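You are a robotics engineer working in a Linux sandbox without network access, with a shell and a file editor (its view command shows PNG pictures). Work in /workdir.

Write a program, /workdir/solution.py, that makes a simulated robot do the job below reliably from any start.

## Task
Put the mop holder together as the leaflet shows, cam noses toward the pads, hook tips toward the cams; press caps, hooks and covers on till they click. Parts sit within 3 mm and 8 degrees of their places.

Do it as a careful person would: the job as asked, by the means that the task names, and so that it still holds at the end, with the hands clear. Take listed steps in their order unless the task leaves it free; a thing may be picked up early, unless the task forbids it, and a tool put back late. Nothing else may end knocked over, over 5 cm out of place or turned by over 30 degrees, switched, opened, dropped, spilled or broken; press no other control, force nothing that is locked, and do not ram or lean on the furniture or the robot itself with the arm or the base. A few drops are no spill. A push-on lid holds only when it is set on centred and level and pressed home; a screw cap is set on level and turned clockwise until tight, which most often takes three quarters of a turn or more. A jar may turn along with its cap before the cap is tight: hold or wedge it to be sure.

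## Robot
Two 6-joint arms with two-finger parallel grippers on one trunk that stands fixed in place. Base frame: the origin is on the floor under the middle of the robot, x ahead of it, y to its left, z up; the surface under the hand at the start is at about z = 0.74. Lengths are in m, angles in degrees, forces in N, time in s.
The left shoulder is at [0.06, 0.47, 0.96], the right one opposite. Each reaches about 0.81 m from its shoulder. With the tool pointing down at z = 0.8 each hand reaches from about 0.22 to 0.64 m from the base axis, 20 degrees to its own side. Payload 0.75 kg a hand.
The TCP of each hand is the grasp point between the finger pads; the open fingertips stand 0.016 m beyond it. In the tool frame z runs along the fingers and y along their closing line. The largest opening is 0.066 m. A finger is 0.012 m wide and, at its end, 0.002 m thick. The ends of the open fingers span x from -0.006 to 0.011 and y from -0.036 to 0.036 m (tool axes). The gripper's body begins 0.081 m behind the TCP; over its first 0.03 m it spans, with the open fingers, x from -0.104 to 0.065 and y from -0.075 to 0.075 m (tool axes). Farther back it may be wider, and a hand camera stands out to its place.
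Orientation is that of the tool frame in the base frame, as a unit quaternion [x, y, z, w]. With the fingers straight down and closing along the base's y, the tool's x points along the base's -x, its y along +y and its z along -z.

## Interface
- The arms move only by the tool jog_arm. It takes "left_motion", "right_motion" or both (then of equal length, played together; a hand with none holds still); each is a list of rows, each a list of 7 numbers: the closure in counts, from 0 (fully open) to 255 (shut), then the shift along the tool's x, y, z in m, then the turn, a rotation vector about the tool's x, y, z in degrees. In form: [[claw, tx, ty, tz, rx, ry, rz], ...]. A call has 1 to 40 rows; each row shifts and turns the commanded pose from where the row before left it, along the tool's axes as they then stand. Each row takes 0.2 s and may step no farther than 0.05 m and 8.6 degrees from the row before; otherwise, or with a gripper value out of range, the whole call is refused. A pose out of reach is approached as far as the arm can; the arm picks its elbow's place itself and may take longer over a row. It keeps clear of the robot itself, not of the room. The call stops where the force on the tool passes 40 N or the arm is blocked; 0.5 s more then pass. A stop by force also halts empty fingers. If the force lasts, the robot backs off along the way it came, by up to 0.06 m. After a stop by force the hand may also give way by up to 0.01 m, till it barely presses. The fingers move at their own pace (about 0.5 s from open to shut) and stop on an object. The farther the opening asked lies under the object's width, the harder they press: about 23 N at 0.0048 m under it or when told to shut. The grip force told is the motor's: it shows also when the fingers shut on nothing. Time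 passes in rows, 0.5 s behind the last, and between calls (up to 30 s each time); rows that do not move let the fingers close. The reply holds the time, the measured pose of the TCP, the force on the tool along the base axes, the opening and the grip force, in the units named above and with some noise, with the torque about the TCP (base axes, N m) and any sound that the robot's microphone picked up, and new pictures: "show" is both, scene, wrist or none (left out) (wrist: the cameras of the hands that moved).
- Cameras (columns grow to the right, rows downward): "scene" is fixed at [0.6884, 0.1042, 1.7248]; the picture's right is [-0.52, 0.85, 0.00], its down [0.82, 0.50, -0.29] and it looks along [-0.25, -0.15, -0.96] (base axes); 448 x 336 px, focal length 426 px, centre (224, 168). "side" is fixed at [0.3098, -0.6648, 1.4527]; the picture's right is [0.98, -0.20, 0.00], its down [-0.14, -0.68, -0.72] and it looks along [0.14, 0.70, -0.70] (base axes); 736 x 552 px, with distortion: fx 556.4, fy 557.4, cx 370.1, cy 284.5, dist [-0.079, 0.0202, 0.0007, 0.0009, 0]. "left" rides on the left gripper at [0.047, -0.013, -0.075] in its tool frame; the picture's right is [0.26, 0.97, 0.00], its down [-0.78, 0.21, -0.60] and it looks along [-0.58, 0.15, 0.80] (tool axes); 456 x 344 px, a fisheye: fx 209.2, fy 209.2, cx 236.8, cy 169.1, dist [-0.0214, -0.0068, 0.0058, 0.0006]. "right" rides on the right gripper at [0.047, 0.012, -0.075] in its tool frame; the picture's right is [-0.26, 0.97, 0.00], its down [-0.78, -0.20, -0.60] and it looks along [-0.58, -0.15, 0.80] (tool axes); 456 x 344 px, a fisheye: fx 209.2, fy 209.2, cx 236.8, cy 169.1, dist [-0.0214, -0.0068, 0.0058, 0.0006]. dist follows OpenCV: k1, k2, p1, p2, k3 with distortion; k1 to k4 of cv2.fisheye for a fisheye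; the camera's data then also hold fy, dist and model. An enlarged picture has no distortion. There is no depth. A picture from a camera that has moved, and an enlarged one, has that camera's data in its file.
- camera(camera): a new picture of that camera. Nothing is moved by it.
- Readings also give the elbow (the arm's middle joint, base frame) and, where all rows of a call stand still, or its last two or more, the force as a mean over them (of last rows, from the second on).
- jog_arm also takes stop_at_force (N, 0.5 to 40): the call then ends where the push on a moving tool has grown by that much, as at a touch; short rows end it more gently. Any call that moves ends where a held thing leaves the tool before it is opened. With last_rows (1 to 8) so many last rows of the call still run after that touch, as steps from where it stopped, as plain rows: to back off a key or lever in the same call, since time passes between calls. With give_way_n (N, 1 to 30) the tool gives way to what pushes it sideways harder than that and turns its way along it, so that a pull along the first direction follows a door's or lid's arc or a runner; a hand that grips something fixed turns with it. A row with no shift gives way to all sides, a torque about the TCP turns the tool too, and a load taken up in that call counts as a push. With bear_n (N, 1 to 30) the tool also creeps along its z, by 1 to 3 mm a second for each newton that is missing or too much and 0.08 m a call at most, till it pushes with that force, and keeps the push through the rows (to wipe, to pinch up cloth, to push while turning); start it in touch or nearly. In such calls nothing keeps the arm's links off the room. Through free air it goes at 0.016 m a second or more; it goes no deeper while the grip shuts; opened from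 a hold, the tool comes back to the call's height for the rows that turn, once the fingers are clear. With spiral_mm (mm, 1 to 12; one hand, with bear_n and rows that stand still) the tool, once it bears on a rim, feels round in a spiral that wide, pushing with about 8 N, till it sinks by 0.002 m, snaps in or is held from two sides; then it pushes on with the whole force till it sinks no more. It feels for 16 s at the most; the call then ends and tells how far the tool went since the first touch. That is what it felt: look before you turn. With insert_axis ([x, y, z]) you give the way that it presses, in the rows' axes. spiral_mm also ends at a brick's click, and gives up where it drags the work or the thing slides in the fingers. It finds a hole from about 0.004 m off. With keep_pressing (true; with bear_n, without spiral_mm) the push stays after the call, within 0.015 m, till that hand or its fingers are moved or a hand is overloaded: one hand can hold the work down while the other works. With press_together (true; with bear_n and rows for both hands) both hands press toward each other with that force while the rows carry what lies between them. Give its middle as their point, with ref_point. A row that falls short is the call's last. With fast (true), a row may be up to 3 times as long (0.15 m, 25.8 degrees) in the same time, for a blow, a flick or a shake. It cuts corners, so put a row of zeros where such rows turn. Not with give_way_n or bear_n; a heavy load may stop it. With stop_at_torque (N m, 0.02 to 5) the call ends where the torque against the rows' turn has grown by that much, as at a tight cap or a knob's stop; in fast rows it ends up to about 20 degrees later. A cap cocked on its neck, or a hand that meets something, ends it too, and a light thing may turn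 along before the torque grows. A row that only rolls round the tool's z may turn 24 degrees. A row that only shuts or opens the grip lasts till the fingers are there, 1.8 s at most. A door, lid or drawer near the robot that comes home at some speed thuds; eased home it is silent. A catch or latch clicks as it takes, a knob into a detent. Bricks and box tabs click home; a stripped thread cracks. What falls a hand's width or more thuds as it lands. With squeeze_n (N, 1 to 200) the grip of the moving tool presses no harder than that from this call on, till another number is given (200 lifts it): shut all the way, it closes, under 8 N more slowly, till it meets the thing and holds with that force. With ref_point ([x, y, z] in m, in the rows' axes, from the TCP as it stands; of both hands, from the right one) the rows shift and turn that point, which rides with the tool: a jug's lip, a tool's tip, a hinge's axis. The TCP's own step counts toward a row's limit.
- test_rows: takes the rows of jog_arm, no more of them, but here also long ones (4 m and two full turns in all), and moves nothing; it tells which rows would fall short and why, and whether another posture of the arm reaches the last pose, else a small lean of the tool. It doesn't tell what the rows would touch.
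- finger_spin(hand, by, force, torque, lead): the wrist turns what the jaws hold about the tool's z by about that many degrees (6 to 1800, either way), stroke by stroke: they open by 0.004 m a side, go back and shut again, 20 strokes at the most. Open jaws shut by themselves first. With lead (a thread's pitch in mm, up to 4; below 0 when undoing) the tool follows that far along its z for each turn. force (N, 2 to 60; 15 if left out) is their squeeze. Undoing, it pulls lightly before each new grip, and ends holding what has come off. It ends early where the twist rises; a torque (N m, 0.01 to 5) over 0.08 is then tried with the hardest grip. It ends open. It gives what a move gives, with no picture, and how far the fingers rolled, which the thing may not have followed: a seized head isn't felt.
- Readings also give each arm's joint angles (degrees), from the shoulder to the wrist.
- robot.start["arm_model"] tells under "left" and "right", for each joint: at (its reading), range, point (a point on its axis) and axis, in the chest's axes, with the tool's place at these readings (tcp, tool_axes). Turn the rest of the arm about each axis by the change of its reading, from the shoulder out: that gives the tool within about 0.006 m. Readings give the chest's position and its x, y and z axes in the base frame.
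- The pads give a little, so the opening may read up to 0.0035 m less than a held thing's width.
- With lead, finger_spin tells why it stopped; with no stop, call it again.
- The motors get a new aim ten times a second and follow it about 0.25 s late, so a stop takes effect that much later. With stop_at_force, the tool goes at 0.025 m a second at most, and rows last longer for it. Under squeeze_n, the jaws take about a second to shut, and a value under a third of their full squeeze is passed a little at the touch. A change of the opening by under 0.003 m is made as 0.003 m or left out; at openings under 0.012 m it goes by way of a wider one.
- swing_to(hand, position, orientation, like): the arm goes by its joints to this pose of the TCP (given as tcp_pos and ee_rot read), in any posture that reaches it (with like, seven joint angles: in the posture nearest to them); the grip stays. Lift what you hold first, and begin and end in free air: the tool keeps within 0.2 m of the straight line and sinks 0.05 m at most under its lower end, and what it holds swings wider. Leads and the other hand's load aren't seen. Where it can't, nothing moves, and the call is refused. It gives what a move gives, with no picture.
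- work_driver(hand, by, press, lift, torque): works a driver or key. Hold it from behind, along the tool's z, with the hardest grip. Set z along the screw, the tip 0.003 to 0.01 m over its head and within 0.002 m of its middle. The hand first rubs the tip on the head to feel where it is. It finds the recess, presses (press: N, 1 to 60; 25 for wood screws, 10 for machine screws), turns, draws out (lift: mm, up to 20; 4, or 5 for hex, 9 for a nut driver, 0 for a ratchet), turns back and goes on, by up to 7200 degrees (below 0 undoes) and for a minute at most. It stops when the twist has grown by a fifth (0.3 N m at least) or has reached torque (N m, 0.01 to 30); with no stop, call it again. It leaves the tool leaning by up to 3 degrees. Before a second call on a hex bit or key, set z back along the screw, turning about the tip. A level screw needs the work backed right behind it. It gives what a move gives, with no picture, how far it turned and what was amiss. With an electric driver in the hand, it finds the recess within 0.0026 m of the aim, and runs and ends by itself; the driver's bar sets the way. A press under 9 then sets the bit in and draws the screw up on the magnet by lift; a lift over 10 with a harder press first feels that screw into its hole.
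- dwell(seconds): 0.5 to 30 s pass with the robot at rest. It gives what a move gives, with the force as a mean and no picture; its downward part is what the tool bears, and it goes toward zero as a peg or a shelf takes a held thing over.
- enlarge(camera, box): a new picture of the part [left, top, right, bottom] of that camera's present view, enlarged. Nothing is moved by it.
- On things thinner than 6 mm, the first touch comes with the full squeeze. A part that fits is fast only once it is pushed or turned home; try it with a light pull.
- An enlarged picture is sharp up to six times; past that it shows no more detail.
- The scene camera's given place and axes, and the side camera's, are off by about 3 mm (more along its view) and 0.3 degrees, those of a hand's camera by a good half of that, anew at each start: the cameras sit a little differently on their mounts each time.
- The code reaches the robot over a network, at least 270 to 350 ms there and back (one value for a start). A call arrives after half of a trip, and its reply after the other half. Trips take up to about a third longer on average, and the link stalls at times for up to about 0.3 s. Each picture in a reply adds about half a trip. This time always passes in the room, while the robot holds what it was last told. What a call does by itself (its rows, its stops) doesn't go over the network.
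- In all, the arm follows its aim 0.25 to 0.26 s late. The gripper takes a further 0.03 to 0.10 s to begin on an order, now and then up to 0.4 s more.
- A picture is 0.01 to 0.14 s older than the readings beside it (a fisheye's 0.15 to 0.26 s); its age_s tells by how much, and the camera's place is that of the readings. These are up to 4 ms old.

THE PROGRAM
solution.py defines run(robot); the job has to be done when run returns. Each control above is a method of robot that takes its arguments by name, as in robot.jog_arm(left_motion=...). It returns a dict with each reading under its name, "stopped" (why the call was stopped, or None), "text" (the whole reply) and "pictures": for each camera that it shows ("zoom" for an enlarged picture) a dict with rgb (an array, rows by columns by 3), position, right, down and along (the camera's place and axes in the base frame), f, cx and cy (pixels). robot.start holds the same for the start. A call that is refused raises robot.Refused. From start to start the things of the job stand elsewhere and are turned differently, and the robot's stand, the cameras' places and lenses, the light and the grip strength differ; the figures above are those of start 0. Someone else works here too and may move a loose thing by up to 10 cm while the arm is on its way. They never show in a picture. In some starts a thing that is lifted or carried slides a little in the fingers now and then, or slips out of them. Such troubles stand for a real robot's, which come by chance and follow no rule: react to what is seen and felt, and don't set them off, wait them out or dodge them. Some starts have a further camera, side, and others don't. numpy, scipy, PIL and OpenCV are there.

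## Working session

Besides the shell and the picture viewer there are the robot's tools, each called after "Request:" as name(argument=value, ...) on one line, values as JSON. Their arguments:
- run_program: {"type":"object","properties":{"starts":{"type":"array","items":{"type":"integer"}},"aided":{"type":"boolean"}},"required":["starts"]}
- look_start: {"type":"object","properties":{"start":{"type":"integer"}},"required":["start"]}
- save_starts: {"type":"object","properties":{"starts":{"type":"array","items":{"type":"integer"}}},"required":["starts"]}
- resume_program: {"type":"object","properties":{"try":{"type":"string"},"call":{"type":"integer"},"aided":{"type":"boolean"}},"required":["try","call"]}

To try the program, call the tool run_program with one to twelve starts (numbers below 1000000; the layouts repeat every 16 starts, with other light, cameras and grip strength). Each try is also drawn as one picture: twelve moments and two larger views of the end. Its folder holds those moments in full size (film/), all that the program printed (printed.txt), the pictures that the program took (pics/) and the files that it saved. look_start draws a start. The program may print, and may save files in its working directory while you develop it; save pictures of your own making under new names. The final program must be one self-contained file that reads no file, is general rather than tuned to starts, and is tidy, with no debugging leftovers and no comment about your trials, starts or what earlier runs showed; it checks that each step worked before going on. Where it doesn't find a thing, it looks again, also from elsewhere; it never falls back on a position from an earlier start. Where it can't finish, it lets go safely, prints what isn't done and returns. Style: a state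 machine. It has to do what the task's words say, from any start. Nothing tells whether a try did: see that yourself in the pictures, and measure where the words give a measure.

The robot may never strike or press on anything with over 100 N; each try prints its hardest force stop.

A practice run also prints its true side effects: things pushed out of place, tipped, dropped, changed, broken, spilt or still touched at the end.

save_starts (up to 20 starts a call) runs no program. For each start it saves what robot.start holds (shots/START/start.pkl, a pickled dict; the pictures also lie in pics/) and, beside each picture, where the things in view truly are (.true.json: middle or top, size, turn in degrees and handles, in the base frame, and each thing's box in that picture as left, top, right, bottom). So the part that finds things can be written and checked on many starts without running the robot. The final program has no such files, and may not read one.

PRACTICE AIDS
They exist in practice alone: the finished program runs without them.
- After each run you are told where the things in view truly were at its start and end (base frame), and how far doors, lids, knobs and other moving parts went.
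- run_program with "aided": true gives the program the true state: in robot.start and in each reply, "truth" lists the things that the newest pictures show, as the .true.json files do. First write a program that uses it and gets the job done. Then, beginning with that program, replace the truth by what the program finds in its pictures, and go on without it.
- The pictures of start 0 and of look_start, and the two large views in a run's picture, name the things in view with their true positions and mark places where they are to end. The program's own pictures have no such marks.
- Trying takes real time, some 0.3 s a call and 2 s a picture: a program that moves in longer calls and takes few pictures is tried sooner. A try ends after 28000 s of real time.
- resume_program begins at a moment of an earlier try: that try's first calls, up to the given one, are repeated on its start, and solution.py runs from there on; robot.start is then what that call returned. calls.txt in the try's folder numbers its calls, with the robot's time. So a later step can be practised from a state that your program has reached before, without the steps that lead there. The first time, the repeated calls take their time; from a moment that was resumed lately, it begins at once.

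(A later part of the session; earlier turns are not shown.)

View /tmp/a.png

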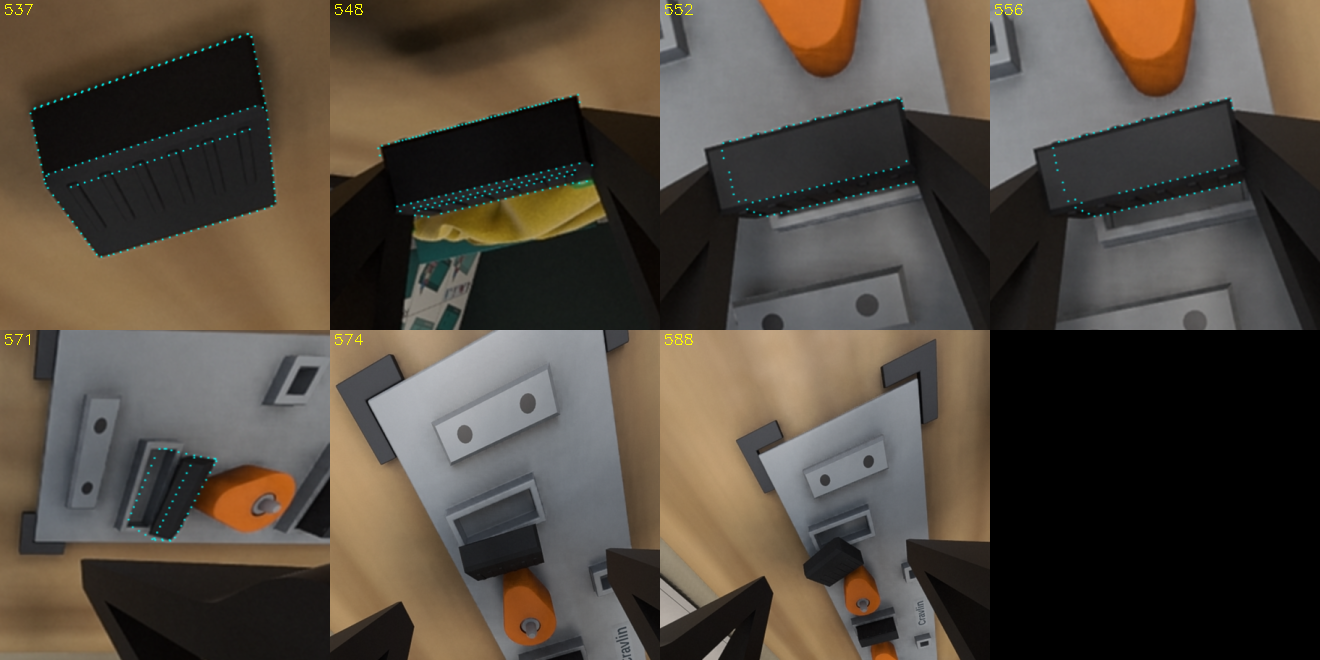

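```bash
cd /workdir/dev; cat s70_seeing.py
```

```text
# ---------------------------------------------------------------------------
# Finding the rail and the parts in pictures
# ---------------------------------------------------------------------------

def spot_rail(view):
    """A rough pose of the rail: the grey bar with wood all round it."""
    cell = 4 * MM
    x, y = np.meshgrid(np.arange(0.05, 1.0, cell), np.arange(-0.7, 0.7, cell))
    ground = np.dstack([x, y, np.full_like(x, BOARD_LEVEL + 8 * MM)])
    pixels = view.project(ground)
    rgb = sample(view.smooth, pixels)
    warmth = tint(rgb) @ (0, 1, -1)
    lit = view.shows(pixels) & (rgb.mean(-1) > 0.4 * np.percentile(rgb.mean(-1), 85))
    greyness = (np.clip((0.1 - warmth) / 0.06, -1, 1) * lit).astype(np.float32)
    offsets = np.dstack(np.meshgrid(*[np.arange(-60, 61) * cell] * 2))
    found = []
    for yaw in range(-180, 0, 3):
        outside = (np.abs(offsets @ rot("z", yaw)[:2, :2]) - RAIL.points[:, :2].max(0)).max(-1)
        bar, ring = outside < -2 * MM, (outside > 6 * MM) & (outside < 36 * MM)
        score = cv2.filter2D(greyness, -1, bar / bar.sum() - ring / ring.sum(), borderType=cv2.BORDER_CONSTANT)
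        found.append((score.max(), pose(rot("z", yaw), ground.reshape(-1, 3)[score.argmax()] - 8 * MM * UP)))
    score, T = max(found, key=lambda pair: pair[0])
    return T if score > 0.7 else None


def measure_rail(view, rough, covariance, hand=(), fitted=()):
    """The rail's pose, either way round, or None where its edges aren't there. fitted: parts in its frame."""
    fits = [fit_shape(view, RAIL, T, covariance, hand, [(BENCH, T), *((shape, T @ at) for shape, at in fitted)], 6000)
            for T in (rough, rough @ pose(rot("z", 180)))]
    fit = max(fits, key=lambda fit: fit.count)
    return fit.T if fit.support > 0.6 and fit.count > 100 else None


def locate_rail(robot, camera, covariance):
    """The rail's level pose by a camera at rest: spotted in its whole view, measured in an enlarged one."""
    view = View(robot.camera(camera=camera)["pictures"][camera])
    rough = spot_rail(view)
    if rough is None:
        return None
    box = view.box(view.project(rough[:3, 3]), np.ptp(view.project(apply(rough, RAIL.points)), axis=0) / 2 + 12)
    T = measure_rail(View(robot.enlarge(camera=camera, box=box)["pictures"]["zoom"]), rough, covariance)
    return None if T is None else pose(rot("z", heading(T)), T[:3, 3])


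def fix_hand(arm, view, rail, resting, held=()):
    """Corrects the arm's calibration, and the view's pose, by where the view shows the rail."""
    A = adjoint(inv(rail) @ arm.hand)
    doubt = A @ (arm.calibration.doubt(arm.joints) + spread(0.8, 0.3)) @ A.T
    trials = 5000 if np.trace(doubt[3:, 3:]) > DEG ** 2 else 900
    fit = fit_shape(view, RAIL, rail, doubt, [*arm.bodies(), *held], resting, trials)
    if fit.support < 0.6 or fit.count < 40:
        return False
    information = fit.information + 0.05 * np.linalg.inv(doubt)
    apparent = fit.T @ from_twist(np.linalg.solve(information, fit.pull))
    covariance = np.linalg.inv(A.T @ information @ A) * (1 + fit.count / 60) + spread(0.1, 0.05)
    arm.calibration.learn(arm.joints, rail @ inv(apparent) @ arm.hand, covariance)
    view.T = arm.hand @ arm.mount
    return True


def fix_mount(arm, view):
    """Corrects where the camera sits on the hand by where the view, in shades of grey, shows the fingers."""
    view.T, view.smooth = arm.mount, np.dstack([view.smooth.mean(-1)] * 3)
    backdrop = Shape(block(GREY, 4000, 4000, 300, 310)), np.eye(4)
    fit = fit_shape(view, finger_shape(arm.gap), np.eye(4), spread(2.5, 0.1), [backdrop], trials=6000)
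    if fit.support > 0.6:
        arm.mount = inv(fit.T) @ arm.mount
        arm.calibration.values[18:] += to_twist(fit.T)


def balance_white(arm, view, rail):
    """Sets the gains of the hand's camera so that the rail looks grey."""
    pixels = np.dstack(np.meshgrid(*[np.arange(4, size - 4, 4) for size in view.size]))
    owner = cast([(RAIL, rail), *arm.bodies()], view.T[:3, 3], view.rays(pixels.reshape(-1, 2)))[2]
    gains = GREY / np.median(sample(view.smooth, pixels).reshape(-1, 3)[owner == 0], 0)
    arm.white = arm.white * gains / gains.mean()


def grown(mask, pixels):
    disc = cv2.getStructuringElement(cv2.MORPH_ELLIPSE, (2 * int(pixels) + 1,) * 2)
    return cv2.dilate(mask.astype(np.uint8), disc) > 0


def colour_masks(view):
    _, red, blue = np.moveaxis(tint(view.smooth), -1, 0)
    level = view.smooth.mean(-1)
    yellowish = blue < -0.06 - 0.2 * red
    masks = {CAM: (red > 0.155) & yellowish,
             COVER: (red > 0.1) & (red + blue > 0.075) & ~yellowish,
             CAP: (red < -0.05) & (red + blue < -0.15),
             HOOK: (blue > 0.03) & (blue - red > 0.08)}
    masks[PAD] = (level < 0.52 * np.percentile(level, 75)) & (red - blue < 0.115) & ~np.any(list(masks.values()), 0)
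    return masks


@dataclass(eq=False)
class Sighting:
    kind: Kind
    T: np.ndarray
    overlap: float   # of its outline with its colour
    support: float   # of its edges
    shown: float     # share of it that isn't hidden
    information: np.ndarray   # of a twist in its own frame

    @property
    def merit(self):
        return self.overlap + 0.5 * self.support + 0.25 * self.shown

    @property
    def sound(self):
        return self.overlap > 0.66 and self.support > 0.45 and self.shown > 0.35

    @property
    def centre(self):
        return apply(self.T, self.kind.shape.centre)

    def weighed_against(self, expected, covariance):
        """The likeliest pose, given an expected one, and the chi square of their difference."""
        twist = to_twist(inv(expected) @ self.T)
        doubt = covariance + about(self.kind, self.T, spread(0.4, 0.7))
        surprise = np.linalg.solve(np.eye(6) + self.information @ doubt, self.information @ twist)
        return expected @ from_twist(covariance @ surprise), twist @ surprise

    def is_near(self, other):
        return self.kind is other.kind and np.linalg.norm(self.centre - other.centre) < 20 * MM

    def is_shade_of(self, other):
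        """Whether this is only another part's dark side, taken for a pad."""
        return self.kind is PAD and other.kind is not PAD and np.linalg.norm(self.centre - other.centre) < 12 * MM


LEANS = Rotation.from_rotvec([(a * DEG, b * DEG, 0) for a, b in itertools.product(range(-40, 41, 5), repeat=2)
                              if np.hypot(a, b) <= 40]).as_matrix()


class Scene:
    """One picture, with what is known to be in it: the rail, the bench and the hand."""

    def __init__(self, view, rail, bench, hand, located):
        self.view, self.bench, self.level = view, bench, bench[2, 3]
        self.located = located   # whether the camera's pose was measured in this very picture
        self.fixed = [(RAIL, rail), (BENCH, bench), (FLOOR, np.eye(4)), *hand]
        self.masks = colour_masks(view)
        coarse = np.dstack(np.meshgrid(*[np.linspace(1, size - 2, size // 3) for size in view.size]))
        _, colour, owner = cast(self.fixed, view.T[:3, 3], view.rays(coarse.reshape(-1, 2)))
        dark = (np.isin(owner, (-1, 2)) | (colour.max(1) < 60)).astype(np.uint8).reshape(coarse.shape[:2])
        self.dark_anyway = grown(cv2.resize(dark, tuple(view.size), interpolation=cv2.INTER_NEAREST), 6)

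    def evidence(self, kind):
        """For each pixel: 1 for the kind's colour, 0 where something may hide it, else -1."""
        own = self.masks[kind] & ~self.dark_anyway if kind is PAD else self.masks[kind]
        return np.where(own, 1, np.where(np.any(list(self.masks.values()), 0), 0, -1)).astype(np.float32)

    def silhouette(self, shape, T, corner, size, scale=1.0):
        canvas = np.zeros(tuple(size[::-1]), np.float32)
        for solid in shape.solids:
            pixels = (self.view.project(apply(T, solid.points)) - corner) * scale
            cv2.fillConvexPoly(canvas, cv2.convexHull(np.rint(pixels * 8).astype(np.int32)), 1.0, shift=3)
        return canvas

    def examine(self, kind, guess, covariance, others=(), evidence=None, trials=900):
        """Fits a part from a guess and rates the outcome."""
        view = self.view
        evidence = self.evidence(kind) if evidence is None else evidence
        fit = fit_shape(view, kind.shape, guess, covariance, [*self.fixed, *others], trials=trials)
        outline = view.project(apply(fit.T, kind.shape.points))
        step = max(1.0, np.sqrt(np.prod(np.ptp(outline, axis=0))) / 30)
        rim = 5 * MM * view.scale_at(fit.T[:3, 3])
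        grid = np.dstack(np.meshgrid(*map(np.arange, outline.min(0) - rim, outline.max(0) + rim, (step, step))))
        rays, eye, part = view.rays(grid.reshape(-1, 2)), view.T[:3, 3], (kind.shape, fit.T)
        whole, visible = (cast(bodies, eye, rays)[2].reshape(grid.shape[:2]) == 0
                          for bodies in ([part], [part, *self.fixed]))
        seen = sample(evidence, grid) * view.shows(grid, 0)
        right, wrong = np.sum(seen[visible] > 0.3), np.sum(seen[visible] < -0.3)
        stray = np.sum(seen[grown(whole, rim / step) & ~whole] > 0.3)
        redundancy = 1 + fit.count * (0.08 * MM * view.scale_at(fit.T[:3, 3])) ** 2
        return Sighting(kind, fit.T, right / max(right + wrong + stray, 1), fit.support,
                        (right + wrong) / max(whole.sum(), 1), fit.information / redundancy)

    def ground_levels(self, points):
        eye = points.mean(0) + 5 * UP
        rays = unit(points - eye)
        levels = eye[2] + cast(self.fixed[:2], eye, rays)[0] * rays[:, 2]
        return np.clip(levels, self.level - 9 * MM, self.level + 18 * MM)

    def unrest(self, sighting):
        """A handicap for a pose in which a part would float, sink in or topple."""
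        points = apply(sighting.T, surface_points(sighting.kind.shape, 3 * MM))
        heights = points[:, 2] - self.ground_levels(points)
        feet = (points - sighting.centre)[heights < heights.min() + 2.5 * MM, :2] / MM
        overhang = -cv2.pointPolygonTest(cv2.convexHull(feet.astype(np.float32)), (0, 0), True)
        return min(0.025 * (max(abs(heights.min()) / MM - 2.5, 0) + max(overhang, 0)), 0.25)

    def settled(self, kind, turns, spot):
        """How a part over a spot comes to rest from each of these orientations: as low as the ground lets it."""
        reach = int(kind.shape.radius / MM) + 2
        offsets = np.dstack([*np.meshgrid(*[np.arange(-reach, reach + 1) * MM] * 2), np.zeros((2 * reach + 1,) * 2)])
        ground = self.ground_levels(spot + offsets.reshape(-1, 3)).reshape(offsets.shape[:2])
        ground = cv2.dilate(ground, np.ones((7, 7)))
        points = surface_points(kind.shape, 5 * MM) - kind.shape.centre
        for R in turns:
            x, y, z = np.moveaxis(LEANS @ R @ points.T, 1, 0)
            heights = (ground[(y / MM + reach + 0.5).astype(int), (x / MM + reach + 0.5).astype(int)] - z).max(1)
            yield LEANS[heights.argmin()] @ R, heights.min()

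    def lying_guesses(self, kind, middle, evidence):
        """Ways to lie on the ground that explain the kind's colour round a pixel: (handicap, leans, pose)."""
        view = self.view
        cell, spot = 0.7 * MM, view.on_level(middle, self.level + 8 * MM)
        levels = self.ground_levels(np.vstack([spot, spot + (kind.shape.radius + 3 * MM) * unit(circle(1, 0))]))
        scale = 1 / (cell * view.scale_at(view.on_level(middle, levels[0])))
        size = np.full(2, int(3.2 * kind.shape.radius / cell))
        searched = middle + (np.dstack(np.meshgrid(*[np.arange(2 * size[0])] * 2)) - size) / scale
        patch = np.maximum(sample(evidence, searched) * view.shows(searched, 0) - 0.1, -0.7)
        guesses = []
        for rest, leans in itertools.product(kind.rests, {False, np.ptp(levels) > 2 * MM}):
            turns = rot("z", range(0, 360 // (len(kind.turns) if abs(rest[2, 2]) > 0.9 else 1), 15)) @ rest
            own = apply(kind.lying(rest, spot, 0), kind.shape.centre)[2]
            ways = [(R, levels[0] + own) for R in turns]
            if leans:
                ways = self.settled(kind, turns, view.on_level(middle, levels.mean() + own))
            found, handicap = [], 0.05 * (rest is not kind.rests[0]) + 0.02 * leans
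            for R, height in ways:
                T = pose(R, view.on_level(middle, height) - R @ kind.shape.centre)
                template = self.silhouette(kind.shape, T, middle - size / scale / 2, size, scale)
                _, score, _, at = cv2.minMaxLoc(cv2.matchTemplate(patch, template, cv2.TM_CCORR))
                centre = view.on_level(middle + (at - size / 2) / scale, height)
                found.append((score * (1 - handicap), handicap, leans, pose(R, centre - R @ kind.shape.centre)))
            found.sort(key=lambda guess: -guess[0])
            turned_round = [guess for guess in found if np.trace(guess[3][:3, :3].T @ found[0][3][:3, :3]) < 0]
            guesses += found[:1] + turned_round[:1]
        best = max(guess[0] for guess in guesses)
        return [guess[1:] for guess in guesses if guess[0] > max(0, 0.7 * best)]

    def explain(self, kind, blob, evidence, expected, others):
        """The best account of a blob: a part where one is expected, or lying flat, or leaning."""
        view, tried = self.view, []
        for T, covariance in expected:
            outline = self.silhouette(kind.shape, T, 0, view.size)
            if outline[blob].sum() > 0.2 * max(min(outline.sum(), blob.sum()), 1):
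                tried.append((self.examine(kind, T, covariance, others, evidence), -0.03))
        middle = np.argwhere(blob).mean(0)[::-1]
        for handicap, leans, T in self.lying_guesses(kind, middle, evidence):
            along_view = np.r_[view.rays(middle), 0, 0, 0] * (5 if leans else 2) * MM
            doubt = spread((2, 2, 0.5), (6, 6, 7) if leans else (0.6, 0.6, 7)) + np.outer(along_view, along_view)
            sighting = self.examine(kind, T, about(kind, T, doubt), others, evidence, 400)
            tried.append((sighting, handicap + self.unrest(sighting)))
        if not tried:
            return None
        best = max(tried, key=lambda pair: pair[0].merit - pair[1])[0]
        if best.overlap > 0.5 and min(best.overlap, best.support) < 0.85:
            leaning = self.examine(kind, best.T, about(kind, best.T, spread(3, 15)), others, evidence, 3000)
            best = leaning if leaning.merit > best.merit + 0.08 else best
        if kind is PAD and self.shows_ribs_at_foot(best.T):
            reversed_pose = best.T @ pose(UPSIDE_DOWN, 2 * PAD.shape.centre)
            return self.examine(kind, reversed_pose, about(kind, reversed_pose, spread(1, 3)), others, evidence)
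        return best

    def shows_ribs_at_foot(self, T):
        """Whether a pad that was fitted at this pose is the other way up: its ribs belong near its top."""
        eye = unit(apply(inv(T), self.view.T[:3, 3]) - PAD.shape.centre)
        y, z = np.meshgrid(np.arange(-40, 40) / 16 * RIB_PITCH, np.add.outer((18.5, 2.3), np.arange(20) * 0.4))
        pixels = self.view.project(apply(T, np.dstack([np.full_like(y, 6 * np.sign(eye[0])), y, z]) * MM))
        if abs(eye[0]) < 0.3 or sample(self.masks[PAD].astype(np.float32), pixels).mean() < 0.99:
            return False
        strips = sample(self.view.smooth, pixels).reshape(2, 5, 4, -1, 3).mean((2, 4))
        waves = np.exp(2j * np.pi * np.outer(y[0], (1, 2, 3)) / RIB_PITCH) * np.hanning(len(y[0]))[:, None]
        near_top, near_foot = np.abs((strips - strips.mean(-1, keepdims=True)) @ waves).sum((1, 2))
        return near_foot > 1.3 * near_top

    def faces(self, T):
        return angle_between(T[:3, 3] - self.view.T[:3, 3], self.view.rays(self.view.size / 2)) < 45

    def lacks(self, kind, T):
        """Whether the picture shows clearly that there is no part at this pose."""
        if not self.faces(T):
            return False
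        inside = self.evidence(kind)[self.silhouette(kind.shape, T, 0, self.view.size) > 0]
        enough = (12 * MM * self.view.scale_at(T[:3, 3])) ** 2
        return np.sum(inside < 0) > max(enough, 3 * np.sum(inside >= 0))

    def find(self, kind, expected=(), others=()):
        """Sightings of a kind's parts, but for the others. expected: (pose, covariance) pairs worth a try."""
        view, evidence, sightings = self.view, self.evidence(kind), []
        for shape, T in others:
            if shape is kind.shape and self.faces(T):
                known = grown(self.silhouette(shape, T, 0, view.size), 3 * MM * view.scale_at(T[:3, 3]))
                evidence[known & (evidence > 0)] = 0
        unexplained = cv2.morphologyEx((evidence > 0).astype(np.uint8), cv2.MORPH_OPEN, np.ones((3, 3)))
        for _ in range(16):
            count, labels, stats, middles = cv2.connectedComponentsWithStats(unexplained)
            spots = view.on_level(middles, self.level + 8 * MM)
            areas = stats[:, cv2.CC_STAT_AREA] / np.array([view.scale_at(spot) for spot in spots]) ** 2
            wanted = on_bench(self.bench, spots) & (areas > (11 * MM) ** 2) & (np.arange(count) > 0)
            if not wanted.any():
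                break
            blob = labels == np.argmax(areas * wanted)
            best = self.explain(kind, blob, evidence, expected, others)
            if best and best.sound and on_bench(self.bench, best.centre):
                sightings.append(best)
                covered = grown(self.silhouette(kind.shape, best.T, 0, view.size), 2)
                evidence[covered & (evidence > 0)] = 0
                blob = covered if (covered & blob).any() else blob
            unexplained[blob] = 0
        return sightings


def about(kind, T, covariance):
    """A covariance about a part's centre along the base's axes, as one of its own twist."""
    A = adjoint(pose(T[:3, :3].T, kind.shape.centre))
    return A @ covariance @ A.T


def on_bench(bench, points):
    """Whether points are over the board or the strip of table round it."""
    local = apply(inv(bench), points)[..., :2]
    return np.all((local > BOARD_LOW - 42 * MM) & (local < BOARD_HIGH + (40 * MM, 15 * MM)), -1)
```

```bash
cd /workdir/runs; for r in 020 021 022 023 024 025 026 027; do for d in ${r}_*; do awk -v d=$d '/APPROACH/{k=$4; w=$0; sub(/.* w/,"w",w); sub(/ q.*/,"",w)} /held o/{c=$NF; sub(/chi=/,"",c); if(c+0>14) print d, k, w, $0}' $d/trace.txt; done; done | sed 's/  */ /g; s/fixed=//' | cut -c1-170
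```

```text
020_start51 pad w36 tilt -30>-30 255 385s held o0.92 s0.95 v0.83 cha=[0.2 -0.3 -5.5 -2.3 3.3 -0.2] True chi=15.57
020_start51 pad w36 tilt 0>0 350 534s held o0.95 s0.94 v0.86 cha=[-0.7 -0.1 -5.6 1.2 -4.4 -0.5] False chi=17.41
020_start53 pad w36 tilt -35>-35 287 447s held o0.93 s0.96 v0.83 cha=[-1.0 -0.0 -5.2 -1.7 -2.7 0.7] True chi=14.40
020_start53 pad w36 tilt -10>-10 362 574s held o0.98 s0.92 v0.84 cha=[-0.3 -0.2 -5.4 1.3 3.5 0.3] False chi=14.04
020_start55 pad w36 tilt 0>0 243 381s held o0.98 s0.84 v0.87 cha=[1.4 -0.4 -5.9 0.8 4.8 0.6] True chi=18.76
020_start57 pad w36 tilt -25>-25 202 319s held o0.84 s0.92 v0.81 cha=[-3.3 0.6 -4.5 3.3 7.4 0.0] True chi=16.52
020_start59 cam w28 tilt 40>40 96 141s held o0.98 s0.85 v0.92 cha=[-1.5 -0.5 0.5 -2.0 6.6 0.8] True chi=15.55
020_start59 pad w36 tilt 50>-40 399 540s held o0.89 s0.91 v0.87 cha=[2.0 0.0 -6.9 -1.4 2.1 -0.2] True chi=18.77
020_start61 pad w36 tilt 35>35 184 278s held o0.86 s0.90 v0.85 cha=[-0.1 0.1 -2.8 1.3 -7.7 -1.7] True chi=20.16
020_start61 pad w36 tilt 5>5 248 378s held o0.90 s0.93 v0.86 cha=[-1.5 -0.1 -4.9 1.1 -4.9 -0.8] True chi=18.36
020_start61 pad w36 tilt 20>20 280 430s held o0.98 s0.85 v0.86 cha=[-1.5 0.1 -2.5 -0.2 -6.6 -0.2] True chi=15.31
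020_start62 cam w28 tilt 5>5 89 146s held o0.97 s0.82 v0.96 cha=[-0.6 -0.1 -1.2 -0.6 1.2 -7.6] True chi=20.17
020_start62 pad w36 tilt 15>15 242 371s held o0.95 s0.80 v0.88 cha=[2.0 -0.4 -3.6 0.4 6.2 0.3] False chi=18.19
020_start63 pad w36 tilt 25>25 199 324s held o0.96 s0.95 v0.88 cha=[2.1 -0.1 -2.0 0.6 6.3 0.6] True chi=15.65
020_start63 pad w36 tilt 20>20 237 382s held o0.95 s0.95 v0.87 cha=[1.5 0.0 -3.4 -1.1 6.9 -0.6] True chi=21.12
021_start67 pad w36 tilt 25>25 307 510s held o0.94 s0.96 v0.87 cha=[0.7 0.3 -1.9 0.4 6.9 -0.2] True chi=16.02
021_start67 pad w36 tilt -0>0 349 566s held o0.95 s0.81 v0.88 cha=[-2.4 -0.1 -5.0 -0.6 13.9 0.2] True chi=63.83
021_start73 hook w8 tilt -50>-50 629 1055s held o0.93 s0.73 v0.77 cha=[2.8 0.2 0.3 0.4 -7.4 -0.4] False chi=14.73
023_start107 pad w36 tilt 50>-40 379 573s held o0.90 s0.95 v0.85 cha=[1.3 -0.1 -5.6 -2.4 1.8 -0.1] True chi=17.17
023_start120 pad w36 tilt 25>25 258 404s held o0.87 s0.93 v0.87 cha=[2.6 -0.0 -0.7 0.8 5.8 1.5] True chi=15.88
023_start120 pad w36 tilt 50>-40 338 565s held o0.98 s0.93 v0.84 cha=[1.4 0.0 -5.5 -1.7 2.0 -0.8] True chi=15.66
023_start124 pad w36 tilt -10>-10 281 454s held o0.88 s0.85 v0.84 cha=[-3.4 0.3 -1.5 2.8 10.1 1.1] True chi=34.82
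023_start124 pad w36 tilt -10>-10 284 457s held o0.83 s0.88 v0.82 cha=[4.2 -0.4 -2.4 -0.2 -6.0 -0.3] True chi=16.02
023_start81 pad w36 tilt 15>15 309 486s held o0.88 s0.90 v0.86 cha=[-2.2 0.3 -3.4 0.2 -5.7 0.0] True chi=15.75
023_start82 pad w12 tilt -37>-45 327 504s held o0.89 s0.76 v0.84 cha=[0.8 6.6 -3.6 2.2 0.7 -1.6] True chi=24.50
023_start82 pad w12 tilt -46>-40 367 554s held o0.94 s0.82 v0.84 cha=[-0.4 6.9 0.0 14.4 0.6 -0.2] True chi=20.57
023_start82 pad w12 tilt -43>-45 432 638s held o0.92 s0.67 v0.86 cha=[0.9 7.5 -1.3 3.4 0.6 -2.3] True chi=25.68
023_start82 pad w12 tilt -52>-40 488 707s held o0.94 s0.82 v0.82 cha=[0.4 3.7 -2.8 8.0 -0.7 -0.7] True chi=24.77
023_start84 pad w36 tilt -5>-5 256 415s held o0.98 s0.94 v0.84 cha=[-2.4 -0.0 -4.9 -1.6 -3.5 0.6] False chi=16.55
023_start87 pad w36 tilt 35>35 197 296s held o0.97 s0.86 v0.83 cha=[-0.3 1.0 -1.3 -0.3 6.7 -1.0] True chi=22.75
023_start87 pad w36 tilt 15>15 413 583s held o0.87 s0.79 v0.87 cha=[2.3 -0.3 -3.3 -0.2 5.1 0.0] True chi=14.16
023_start87 hook w8 tilt -45>-45 841 1228s held o0.95 s0.68 v0.88 cha=[2.2 0.0 1.6 1.5 -7.1 -0.3] False chi=21.72
023_start88 cam w28 tilt 40>40 116 171s held o0.98 s0.87 v0.90 cha=[-0.1 -0.0 0.3 -1.9 6.3 0.7] True chi=15.14
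023_start88 pad w36 tilt -0>0 365 562s held o0.93 s0.74 v0.87 cha=[-1.8 0.3 -1.4 -0.2 7.8 -0.6] False chi=15.58
023_start88 pad w36 tilt -34>55 408 631s held o0.96 s1.00 v0.72 cha=[4.5 -0.0 -3.7 -0.4 3.6 -2.4] True chi=15.78
023_start92 pad w36 tilt -10>-10 263 418s held o0.90 s0.90 v0.82 cha=[-3.1 1.6 -3.3 5.7 9.6 2.0] True chi=38.40
023_start92 pad w36 tilt -10>-10 266 421s held o0.83 s0.86 v0.83 cha=[3.8 -1.6 -2.2 -3.0 -5.4 -1.3] True chi=15.02
024_start131 pad w36 tilt 15>15 240 374s held o0.97 s0.77 v0.86 cha=[3.3 -0.6 -3.2 -0.8 4.8 -0.4] True chi=14.02
024_start131 pad w36 tilt 25>25 269 419s held o0.96 s0.96 v0.86 cha=[-0.6 -0.1 -2.0 0.8 -6.8 -0.5] True chi=16.21
024_start135 pad w36 tilt 5>5 286 410s held o0.91 s0.94 v0.87 cha=[-2.5 -0.1 -5.3 1.2 -4.5 -0.5] True chi=19.83
024_start136 pad w36 tilt 25>25 257 384s held o0.98 s0.92 v0.87 cha=[-1.7 0.1 -2.9 -0.2 -6.8 0.8] True chi=18.44
024_start137 pad w36 tilt 0>0 199 324s held o0.93 s0.86 v0.86 cha=[-1.2 0.2 -5.8 1.8 -5.0 -0.5] True chi=15.97
024_start140 pad w36 tilt 10>10 237 392s held o0.96 s0.79 v0.86 cha=[-2.6 0.5 -4.2 0.9 -5.5 -0.9] True chi=16.30
024_start141 pad w36 tilt 30>30 229 369s held o0.90 s0.91 v0.86 cha=[0.1 0.2 -2.1 1.5 -7.2 -0.4] True chi=16.55
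025_start147 pad w12 tilt 43>30 335 499s held o0.87 s0.64 v0.74 cha=[0.7 1.9 -0.3 5.1 -4.2 -0.7] True chi=16.89
025_start148 pad w12 tilt 37>25 332 533s held o0.93 s0.77 v0.75 cha=[0.3 4.1 -3.8 8.7 -1.7 -1.8] True chi=31.37
025_start148 pad w12 tilt 34>25 378 589s held o0.94 s0.68 v0.71 cha=[0.6 5.1 -1.2 11.0 -2.3 -2.6] True chi=40.10
025_start148 pad w12 tilt 30>25 460 694s held o0.87 s0.75 v0.79 cha=[1.0 -2.1 -5.6 -8.7 -3.4 -0.9] True chi=32.55
025_start150 pad w12 tilt 40>35 258 390s held o0.87 s0.56 v0.63 cha=[1.2 1.2 4.0 0.0 -3.6 3.0] False chi=15.05
025_start150 pad w12 tilt 40>35 266 400s held o0.88 s0.62 v0.63 cha=[-0.2 2.3 -0.1 9.9 0.9 -2.1] True chi=24.26
025_start150 pad w12 tilt 40>35 276 411s held o0.89 s0.74 v0.66 cha=[-1.3 5.5 -2.2 16.3 4.2 -0.3] True chi=89.73
025_start150 pad w36 tilt -30>-30 304 452s held o0.97 s0.84 v0.85 cha=[-2.1 -0.0 -11.6 1.6 5.9 -0.2] False chi=45.15
025_start150 pad w36 tilt 13>10 434 644s held o0.86 s0.90 v0.85 cha=[-1.2 -1.0 0.5 -4.1 5.6 -3.0] False chi=16.59
026_start163 pad w36 tilt 0>0 379 583s held o0.96 s0.86 v0.87 cha=[-1.2 -0.3 -4.5 0.7 -4.6 -0.4] True chi=14.09
026_start163 cap w21 tilt 24>60 617 999s held o0.76 s0.45 v0.96 cha=[-0.2 2.0 -1.1 10.9 1.1 -0.0] True chi=14.04
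026_start164 pad w36 tilt -15>-15 421 647s held o0.93 s0.76 v0.84 cha=[-3.4 0.8 -2.8 3.7 9.6 1.1] True chi=34.58
026_start164 pad w12 tilt 25>10 457 696s held o0.91 s0.67 v0.73 cha=[0.1 2.5 -0.4 8.4 -0.9 -0.4] True chi=22.13
026_start166 pad w12 tilt 17>5 242 373s held o0.89 s0.57 v0.73 cha=[-0.2 1.5 -3.0 7.2 1.0 0.4] True chi=17.82
026_start166 hook w12 tilt -33>-43 616 976s held o0.59 s0.75 v0.97 cha=[0.0 0.0 -0.0 -0.0 -0.0 -0.0] True chi=15.92
026_start166 hook w12 tilt -33>-43 620 982s held o0.71 s0.79 v0.97 cha=[0.5 2.1 0.5 -5.7 -0.8 1.7] False chi=15.62
026_start168 pad w36 tilt 25>25 380 572s held o0.96 s0.94 v0.88 cha=[1.3 -0.0 -2.8 0.5 6.1 0.1] True chi=15.62
027_start178 pad w36 tilt 55>-35 552 826s held o0.95 s0.81 v0.87 cha=[0.9 -0.1 -11.5 -0.0 4.0 0.1] True chi=39.28
027_start179 pad w36 tilt -30>-30 202 321s held o0.95 s0.93 v0.84 cha=[-2.3 0.3 -9.9 -0.6 6.6 -0.4] False chi=39.06
```

```bash
cd /workdir/dev; cat lib.py | head -80; cat s20_things.py | sed -n 60,183p
```

```text
import glob,json,pickle,time,os,sys
trace=lambda *a,**k:None
for f in sorted(glob.glob('/workdir/dev/s[0-9]*_*.py')): exec(compile(open(f).read(),f,'exec'))
from util import load,save,montage
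np.set_printoptions(precision=2,suppress=True,linewidth=200)
U=np.array([1000]*3+[1/DEG]*3)
NAMES={'grip cam':CAM,'grip pad':PAD,'cam cap':CAP,'tool hook':HOOK,'screw cover':COVER}
def truth(s):
    T={}
    for c in ['scene','side','left','right']:
        for x in json.load(open(f'/workdir/shots/{s}/pics/000_{c}.true.json'))['things']:
            if x['name'] in NAMES: T[(x['name'],tuple(x['centre']))]=x
    h=max([k[1] for k in T if k[0]=='tool hook'],key=lambda c:c[1])
    rail=pose(rot('z',-90),(h[0]+0.095,h[1]+0.18,0.749));out=[]
    for x in T.values():
        k=NAMES[x['name']];R=rot('z',x['yaw'])
        if x['tilt']>60: R=R@rot('y',90)
        out.append((k,pose(R,x['centre']-R@k.shape.centre),x))
    return rail,out
def overlay(view,bodies,others=(),k=2):
    im=cv2.resize(np.clip(view.rgb,0,255).astype(np.uint8),None,fx=k,fy=k,interpolation=cv2.INTER_CUBIC)
    for i,(s,T) in enumerate(bodies):
        e=visible_edges(view,s,T,list(others)+[b for j,b in enumerate(bodies) if j!=i],5)
        for p in e.pixels: cv2.circle(im,tuple(((p*k+(k-1)/2)*16).round().astype(int)),10,(255,0,255) if s is RAIL else (0,255,255),-1,cv2.LINE_AA,4)
    return im
def readlog(run):
    d=glob.glob(f'/workdir/runs/{run}*')[0]
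    L=pickle.load(open(d+'/log.pkl','rb'))
    return L
def pic(p):
    p=dict(p);p['rgb']=cv2.imdecode(p['rgb'],1);return p
def pics(L): return [(e['call'],c,pic(p)) for e in L if 'r' in e for c,p in e['r']['pictures'].items()]
def mkview(rgb,T,focal,middle):
    v=View(dict(rgb=rgb,right=T[:3,0],down=T[:3,1],along=T[:3,2],position=T[:3,3],f=focal[0],cx=middle[0]+.5,cy=middle[1]+.5));return v
def crop(view,bodies,point,half=45,size=270,others=()):
    k=max(1,int(round(size/2/half)));im=overlay(view,bodies,others,k);u=view.project(np.asarray(point))*k
    return cv2.resize(cv2.getRectSubPix(im,(2*half*k,2*half*k),(float(u[0]),float(u[1]))),(size,size),interpolation=cv2.INTER_AREA)
    ribs = block(BLACK, 12.9, 30, 11, 25.5)
    return Shape(Solid(BLACK, *[rectangle(*size) for size in sizes]), ribs)


def make_cap():
    rings = [circle(*size) for size in ((20.9, 0.2), (20.9, 11.6), (11, 13.3), (1, 14))]
    return Shape(Solid(GREEN, *rings, hole=rod(GREEN, [(6.6, 0.2), (6.6, 9)])))


def make_hook():
    peg = Solid(BLUE, rectangle(5, 5, 0), rectangle(7.8, 7.8, 3), rectangle(7.8, 7.8, 11))
    return Shape(peg, block(BLUE, 11.5, 11.7, 11, 13), block(BLUE, 11.3, 7.8, 13, 54.2),
                 block(BLUE, 11.4, 19.6, 54.2, 60.7, 0, 5.9))


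def make_cover():
    return Shape(block(RED, 24.5, 57, 0.1, 14.9, hole=block(RED, 17, 49, 0.1, 11)))


RAIL, BENCH, FLOOR = make_rail(), make_bench(), Shape(block(BEIGE, 6000, 6000, -10, 0))


def finger_shape(gap):
    """The tapering ends of both fingers, in the tool's frame."""
    half = gap / MM / 2
    return Shape(*[Solid(BLACK, rectangle(35.8, 18.1, -30, -1.6, s * (half + 13.65)),
                         rectangle(10.1, 1.5, 16, 2, s * (half + 0.75))) for s in (-1, 1)])


def palm_shape(gap):
    """The rest of the hand but for its camera: knuckles, slide, wrist and the housing at its back."""
    knuckle = (42, -81, -6), (56, -45, -3), (56, -37, -3), (40, -29, -2)
    solids = [Solid(BLACK, *[rectangle(width, 22, z, x, s * (gap / MM / 2 + 16))
                             for width, z, x in knuckle]) for s in (-1, 1)]
    housing = (22, -138, -76), (58, -113, -89), (8, -91, -103)
    solids.append(Solid(BLACK, *[rectangle(width, 44, z, x) for width, z, x in housing]))
    return Shape(*solids, block(BLACK, 70, 150, -113, -81, -6), block(BLACK, 66, 56, -225, -113, -3),
                 block(BLACK, 40, 30, -135, -113, -52))


def camera_shape(side):
    y = 14.5 if side == "right" else -14.5
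    return Shape(Solid(BLACK, rectangle(6, 18, -71.5, 54, y), rectangle(24, 22, -83, 53, y),
                       rectangle(8, 18, -95, 52, y)))


PINCH = np.array([2, 0, 14]) * MM   # where the fingertips bear on a thing, in the tool's frame
TIPS = np.array([2, 0, 16]) * MM    # the end of the shut fingers


@dataclass
class Grip:
    """A way to pinch a part; at yaw 0 the fingers close along its y."""
    yaw: float
    point: tuple
    width: float
    cost: float = 0.0
    tilts: tuple = (0, 180)   # least and greatest lean of the tool from the part's axis
    overhang: float = 0.0     # how far the part juts out above the fingers


@dataclass(eq=False)
class Kind:
    name: str
    shape: Shape
    places: list        # of its seats on the rail
    level: float        # of its foot when it is seated
    entry: float        # how far above that it first meets the rail
    guided: float       # and from where on its seat surely guides it
    turns: tuple        # turns about its axis that leave it the same
    rests: list         # how it can lie on a flat top
    grips: list
    clicks: bool
    push: float         # the hardest push, in N, to give it while it is between the fingers
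    slack: tuple = (2.5, 4, 8, 12)           # mm sideways and upward, degrees of tilt and turn on its seat
    grasps: np.ndarray = field(init=False)   # tool poses in the part's frame
    widths: np.ndarray = field(init=False)   # between the shut fingers
    spans: np.ndarray = field(init=False)    # that the open fingers have to pass
    costs: np.ndarray = field(init=False)

    def __post_init__(self):
        found = []
        for grip, flip, tilt in itertools.product(self.grips, (0, 180), range(-175, 181, 5)):
            if grip.tilts[0] <= abs(tilt) <= grip.tilts[1]:
                R = rot("z", grip.yaw + flip) @ rot("y", 180 - tilt)
                found.append((pose(R, np.array(grip.point) * MM - R @ PINCH), grip.width * MM,
                              (grip.width + 2 * grip.overhang) * MM, grip.cost))
        self.grasps, self.widths, self.spans, self.costs = (np.array(column) for column in zip(*found))

    def lying(self, R, centre, level):
        """Its pose when it is turned by R, has its centre over this point and stands on this level."""
        turned = self.shape.points @ R.T
        return pose(R, [*(centre[:2] - (R @ self.shape.centre)[:2]), level - turned[:, 2].min()])


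UPRIGHT, UPSIDE_DOWN = np.eye(3), rot("x", 180)

CAM = Kind("cam", make_cam(), PINS, 8, 33, 19, (0,), [UPRIGHT, rot("x", 90) @ rot("z", -20.7)],
           [Grip(yaw, (0, 0, 12), 28, abs(yaw) / 30) for yaw in (-16, -8, 0, 8, 16)]
           + [Grip(90, (5.5, 0, 12), 39, 2.0)], clicks=False, push=4, slack=(2, 2, 4, 4.5))
PAD = Kind("pad", make_pad(), POCKETS, 8, 10, 3.5, (0, 180),
           [UPRIGHT, rot("y", 90), rot("x", 90), UPSIDE_DOWN],
           [Grip(0, (0, 0, 17.5), 36)]
           + [Grip(90, (0, y, z), 12, 0.5 + abs(y) / 12 + (z - 17.5) / 4)
              for y, z in ((0, 17.5), (-8, 18.5), (8, 18.5), (-11.5, 21), (11.5, 21))],
           clicks=False, push=4, slack=(1.8, 2, 4, 3))
CAP = Kind("cap", make_cap(), PINS, 32.6, 8.5, 3.5, tuple(range(0, 360, 15)),
           [UPRIGHT, rot("x", 90), UPSIDE_DOWN],
           [Grip(yaw, (0, 0, z), 21, cost)
            for yaw in range(0, 180, 15) for z, cost in ((5.5, 0.0), (7, 0.4))],
           clicks=True, push=19)
HOOK = Kind("hook", make_hook(), SOCKETS, 5, 11, 4.5, (0,),
            [rot("y", 90), rot("y", -90), rot("x", 92.3), rot("x", -76.7)],
            [Grip(90, (0, 0, z), 12, abs(z - 34) / 20) for z in (26, 34, 44)]
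            + [Grip(0, (0, 0, z), 8, 1.5, (tilt, 180 - tilt), overhang=12) for z, tilt in ((24, 45), (28, 55))],
            clicks=True, push=29)
COVER = Kind("cover", make_cover(), BOSSES, 8, 9.4, 3.5, (0, 180),
             [UPRIGHT, rot("y", 90), UPSIDE_DOWN],
             [Grip(90, (0, y, z), 25, abs(y) / 12 + (z - 6) / 6)
              for y in (-16, -8, 0, 8, 16) for z in (6, 8.5)]
             + [Grip(0, (0, 0, 7.5), 58, 1.0)], clicks=True, push=9)

KINDS = (CAM, PAD, CAP, HOOK, COVER)
LEAFLET_STEPS = ((CAM, PAD), (CAP,), (HOOK, COVER))
```

```bash
cd /workdir/dev; cat s30_view.py
```

```text
# ---------------------------------------------------------------------------
# Pictures, and fitting a shape's edges to them
# ---------------------------------------------------------------------------

class View:
    """A picture with its lens. T is the camera's pose: x right, y down, z along its view."""

    def __init__(self, picture, white=1.0):
        self.rgb = (np.asarray(picture["rgb"]) * white).astype(np.float32)
        axes = np.column_stack([picture[k] for k in ("right", "down", "along")])
        self.T = pose(Rotation.from_matrix(axes).as_matrix(), picture["position"])
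        self.focal = np.array([picture["f"], picture.get("fy") or picture["f"]], float)
        self.middle = np.array([picture["cx"], picture["cy"]], float) - 0.5
        self.size = np.array(self.rgb.shape[1::-1])
        self.fisheye = picture.get("model") == "fisheye"
        self.dist = picture.get("dist")
        self.smooth = cv2.GaussianBlur(self.rgb, (0, 0), 0.7)

    def _radius(self, angle):
        """Distance from the picture's middle, in focal lengths, of a ray at this angle."""
        if self.fisheye:
            return angle * (1 + sum(k * angle ** (2 * i + 2) for i, k in enumerate(self.dist)))
        r = np.tan(np.minimum(angle, 1.4))
        if self.dist is None:
            return r
        square = np.minimum(r * r, 1)
        return r * (1 + self.dist[0] * square + self.dist[1] * square ** 2)

    def pixels(self, local):
        """Pixels of points given in the camera's frame."""
        off = np.maximum(np.hypot(local[..., 0], local[..., 1]), 1e-12)
        scale = self._radius(np.arctan2(off, local[..., 2])) / off
        return self.middle + self.focal * local[..., :2] * scale[..., None]

    def project(self, points):
        return self.pixels(apply(inv(self.T), points))

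    def rays(self, pixels):
        flat = (np.asarray(pixels, float) - self.middle) / self.focal
        angles = np.linspace(0, 1.4, 2000)
        angle = np.interp(np.linalg.norm(flat, axis=-1), self._radius(angles), angles)[..., None]
        return np.concatenate([unit(flat) * np.sin(angle), np.cos(angle)], -1) @ self.T[:3, :3].T

    def on_level(self, pixels, z):
        rays, origin = self.rays(pixels), self.T[:3, 3]
        return origin + rays * ((z - origin[2]) / np.minimum(rays[..., 2:], -1e-6))

    def shows(self, pixels, border=3):
        inside = np.all((pixels >= border) & (pixels <= self.size - 1 - border), -1)
        if self.fisheye:
            inside &= np.linalg.norm((pixels - self.middle) / self.focal, axis=-1) < 1.02
        return inside

    def box(self, pixel, half):
        """A box within the picture that reaches about half pixels each way from this one."""
        half = np.minimum(half, self.size // 2)
        middle = np.clip(pixel, half, self.size - half)
        return [int(round(value)) for value in (*(middle - half), *(middle + half))]

    def scale_at(self, point):
        """Pixels per metre at a point."""
        return self.focal[0] / np.linalg.norm(point - self.T[:3, 3])


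def sample(image, pixels):
    grid = np.ascontiguousarray(pixels, np.float32)
    return cv2.remap(image, grid, None, cv2.INTER_LINEAR, borderMode=cv2.BORDER_REPLICATE)


def tint(rgb):
    """Colour as (brightness, redness, blueness), scaled so that shading counts for little."""
    total = rgb.sum(-1) + 45
    red, green, blue = np.moveaxis(rgb, -1, 0)
    return np.stack([0.16 * np.log(total), (red - green) / total, (blue - green) / total], -1)


@dataclass
class EdgePoints:
    local: np.ndarray     # in the shape's frame
    pixels: np.ndarray
    normals: np.ndarray   # across the edge, in the picture
    before: np.ndarray    # expected tints on its two sides
    after: np.ndarray


def visible_edges(view, shape, T, others, spacing=4.0):
    """Points on those edges of a shape that the view should show."""
    eye = apply(inv(T), view.T[:3, 3])
    a, b, left, right = np.moveaxis(shape.edges, 1, 0)
    outline = np.sum((eye - a) * left, 1) * np.sum((eye - a) * right, 1) < 0
    keep = outline | (np.sum(left * right, 1) < 0.8)
    a, b = a[keep], b[keep]
    length = np.linalg.norm(view.project(apply(T, a)) - view.project(apply(T, b)), axis=1)
    total = np.r_[0, np.cumsum(np.clip(length, 1e-3, 1500))]
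    along = np.interp(np.arange(spacing / 2, total[-1], spacing), total, np.arange(len(total)))
    edge = along.astype(int)
    local = a[edge] + (b - a)[edge] * (along % 1)[:, None]
    pixels = view.project(apply(T, local))
    shown = view.shows(pixels, 5)
    local, pixels, edge = local[shown], pixels[shown], edge[shown]
    tangents = unit(view.project(apply(T, local + 1e-4 * unit(b - a)[edge])) - pixels)
    normals = tangents[:, ::-1] * (1, -1)
    sight = apply(T, local) - view.T[:3, 3]
    rays = np.vstack([unit(sight)] + [view.rays(pixels + s * normals) for s in (-1.5, 1.5)])
    depth, colour, _ = cast([(shape, T)] + others, view.T[:3, 3], rays)
    _, before, after = np.split(tint(colour), 3)
    in_front = depth.reshape(3, -1) - np.linalg.norm(sight, axis=1)
    keep = (in_front[0] > -1.0 * MM) & (in_front.min(0) > -8 * MM)
    keep &= np.nan_to_num(np.linalg.norm(after - before, axis=1)) > 0.02
    return EdgePoints(local[keep], pixels[keep], normals[keep], before[keep], after[keep])


def contrast(view, edges, pixels):
    """How well the picture shows each edge point's expected step at pixels[point, trial]: 0 to 1."""
    across = 2.0 * edges.normals[:, None]
    before, after = (tint(sample(view.smooth, pixels + s * across)) for s in (-1, 1))
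    expected = (edges.after - edges.before)[:, None]
    step = np.sum((after - before) * expected, -1) / np.sum(expected ** 2, -1)
    hue_error = sum(np.sum((seen - meant[:, None])[..., 1:] ** 2, -1)
                    for seen, meant in ((before, edges.before), (after, edges.after)))
    allowed = 0.12 ** 2 + 0.3 * np.sum(edges.before[:, 1:] ** 2 + edges.after[:, 1:] ** 2, 1)
    return np.clip(step / 0.7, 0, 1) / (1 + (hue_error / allowed[:, None]) ** 2)


def edge_candidates(view, edges, reach):
    """The strongest steps across each edge point: their offsets in pixels and their quality."""
    offsets = np.arange(-reach - 1, reach + 1.1, 0.5)
    line = edges.pixels[:, None] + offsets[:, None] * edges.normals[:, None]
    tangent = (edges.normals[:, ::-1] * (1, -1))[:, None]
    profile = sum(sample(view.smooth, line + s * tangent) for s in (-1.3, 0, 1.3)) / 3
    slope = np.linalg.norm(profile[:, 2:] - profile[:, :-2], axis=-1)
    left, middle, right = slope[:, :-2], slope[:, 1:-1], slope[:, 2:]
    peak = (middle >= left) & (middle > right)
    exact = offsets[2:-2] + 0.25 * (right - left) / np.maximum(2 * middle - left - right, 1e-6)
    quality = peak * contrast(view, edges, line[:, 2:-2]) * middle / (middle + 3)
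    best = np.argsort(-quality, 1)[:, :3]
    return np.take_along_axis(exact * peak, best, 1), np.take_along_axis(quality, best, 1)


def pixel_jacobian(view, T, local):
    """Pixel motion of points per unit of each twist component of their shape: [point, 2, 6]."""
    base = view.project(apply(T, local))
    moved = [view.project(apply(T @ from_twist(step), local)) for step in np.eye(6) * 1e-6]
    return (np.stack(moved, -1) - base[..., None]) / 1e-6


def search_pose(view, edges, T, covariance, trials):
    """The twist, within the covariance, that lays the edges best on the picture's."""
    pick = slice(None, None, 1 + len(edges.local) // 220)
    edges = EdgePoints(*(values[pick] for values in vars(edges).values()))
    root = np.linalg.cholesky(covariance)
    motion = pixel_jacobian(view, T, edges.local) @ root
    random = np.random.default_rng(0)
    seeds = np.zeros((1, 6))
    for width, count in ((1.2, trials), (0.35, trials // 3), (0.15, trials // 4), (0.06, 200)):
        tried = seeds[np.arange(count) % len(seeds)] + width * random.normal(size=(count, 6))
        tried = np.vstack([seeds, tried])
        pixels = edges.pixels[:, None] + np.swapaxes(motion @ tried.T, 1, 2)
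        score = contrast(view, edges, pixels).mean(0) - 0.002 * np.sum(tried ** 2, 1)
        seeds = tried[np.argsort(-score)[:8]]
    return root @ seeds[0]


@dataclass
class Fit:
    T: np.ndarray
    information: np.ndarray   # of a twist in the shape's frame, from the picture alone
    pull: np.ndarray          # information times the twist that the picture alone would still add
    support: float            # share of the expected edge points that were found
    count: int


def fit_shape(view, shape, guess, covariance, others, attached=(), trials=900):
    """Fits the pose of a shape to the picture, starting from a guess with this covariance.

    others are bodies that stay put; attached ones (posed as at the guess) move with the shape.
    """
    def edges_at(T):
        along = [(body, T @ inv(guess) @ at) for body, at in attached]
        return visible_edges(view, shape, T, list(others) + along)

    nothing = Fit(guess, np.zeros((6, 6)), np.zeros(6), 0.0, 0)
    T, prior = guess, np.linalg.inv(covariance)
    edges = edges_at(T)
    if len(edges.local) < 12:
        return nothing
    T = T @ from_twist(search_pose(view, edges, T, covariance, trials))
    for widths in ((4.0, 3.0, 2.0), (2.0, 1.4, 1.0), (1.0, 0.8, 0.8)):
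        edges = edges_at(T)
        if len(edges.local) < 12:
            return nothing
        offsets, quality = edge_candidates(view, edges, 2 * widths[0] + 1)
        J = np.einsum("pi,pij->pj", edges.normals, pixel_jacobian(view, T, edges.local))
        so_far, step = to_twist(inv(guess) @ T), np.zeros(6)
        rows = np.arange(len(J))
        for width in np.repeat(widths, 2):
            weights = quality * np.exp(-0.5 * ((offsets - (J @ step)[:, None]) / width) ** 2)
            best = weights.argmax(1)
            weight, offset = weights[rows, best], offsets[rows, best]
            information = J.T @ (weight[:, None] * J)
            step = np.linalg.solve(information + prior, J.T @ (weight * offset) - prior @ so_far)
        T = T @ from_twist(step)
    found = weight > 0.12
    pull = J.T @ (weight * (offset - J @ step))
    return Fit(T, information, pull, found.mean(), int(found.sum()))
```

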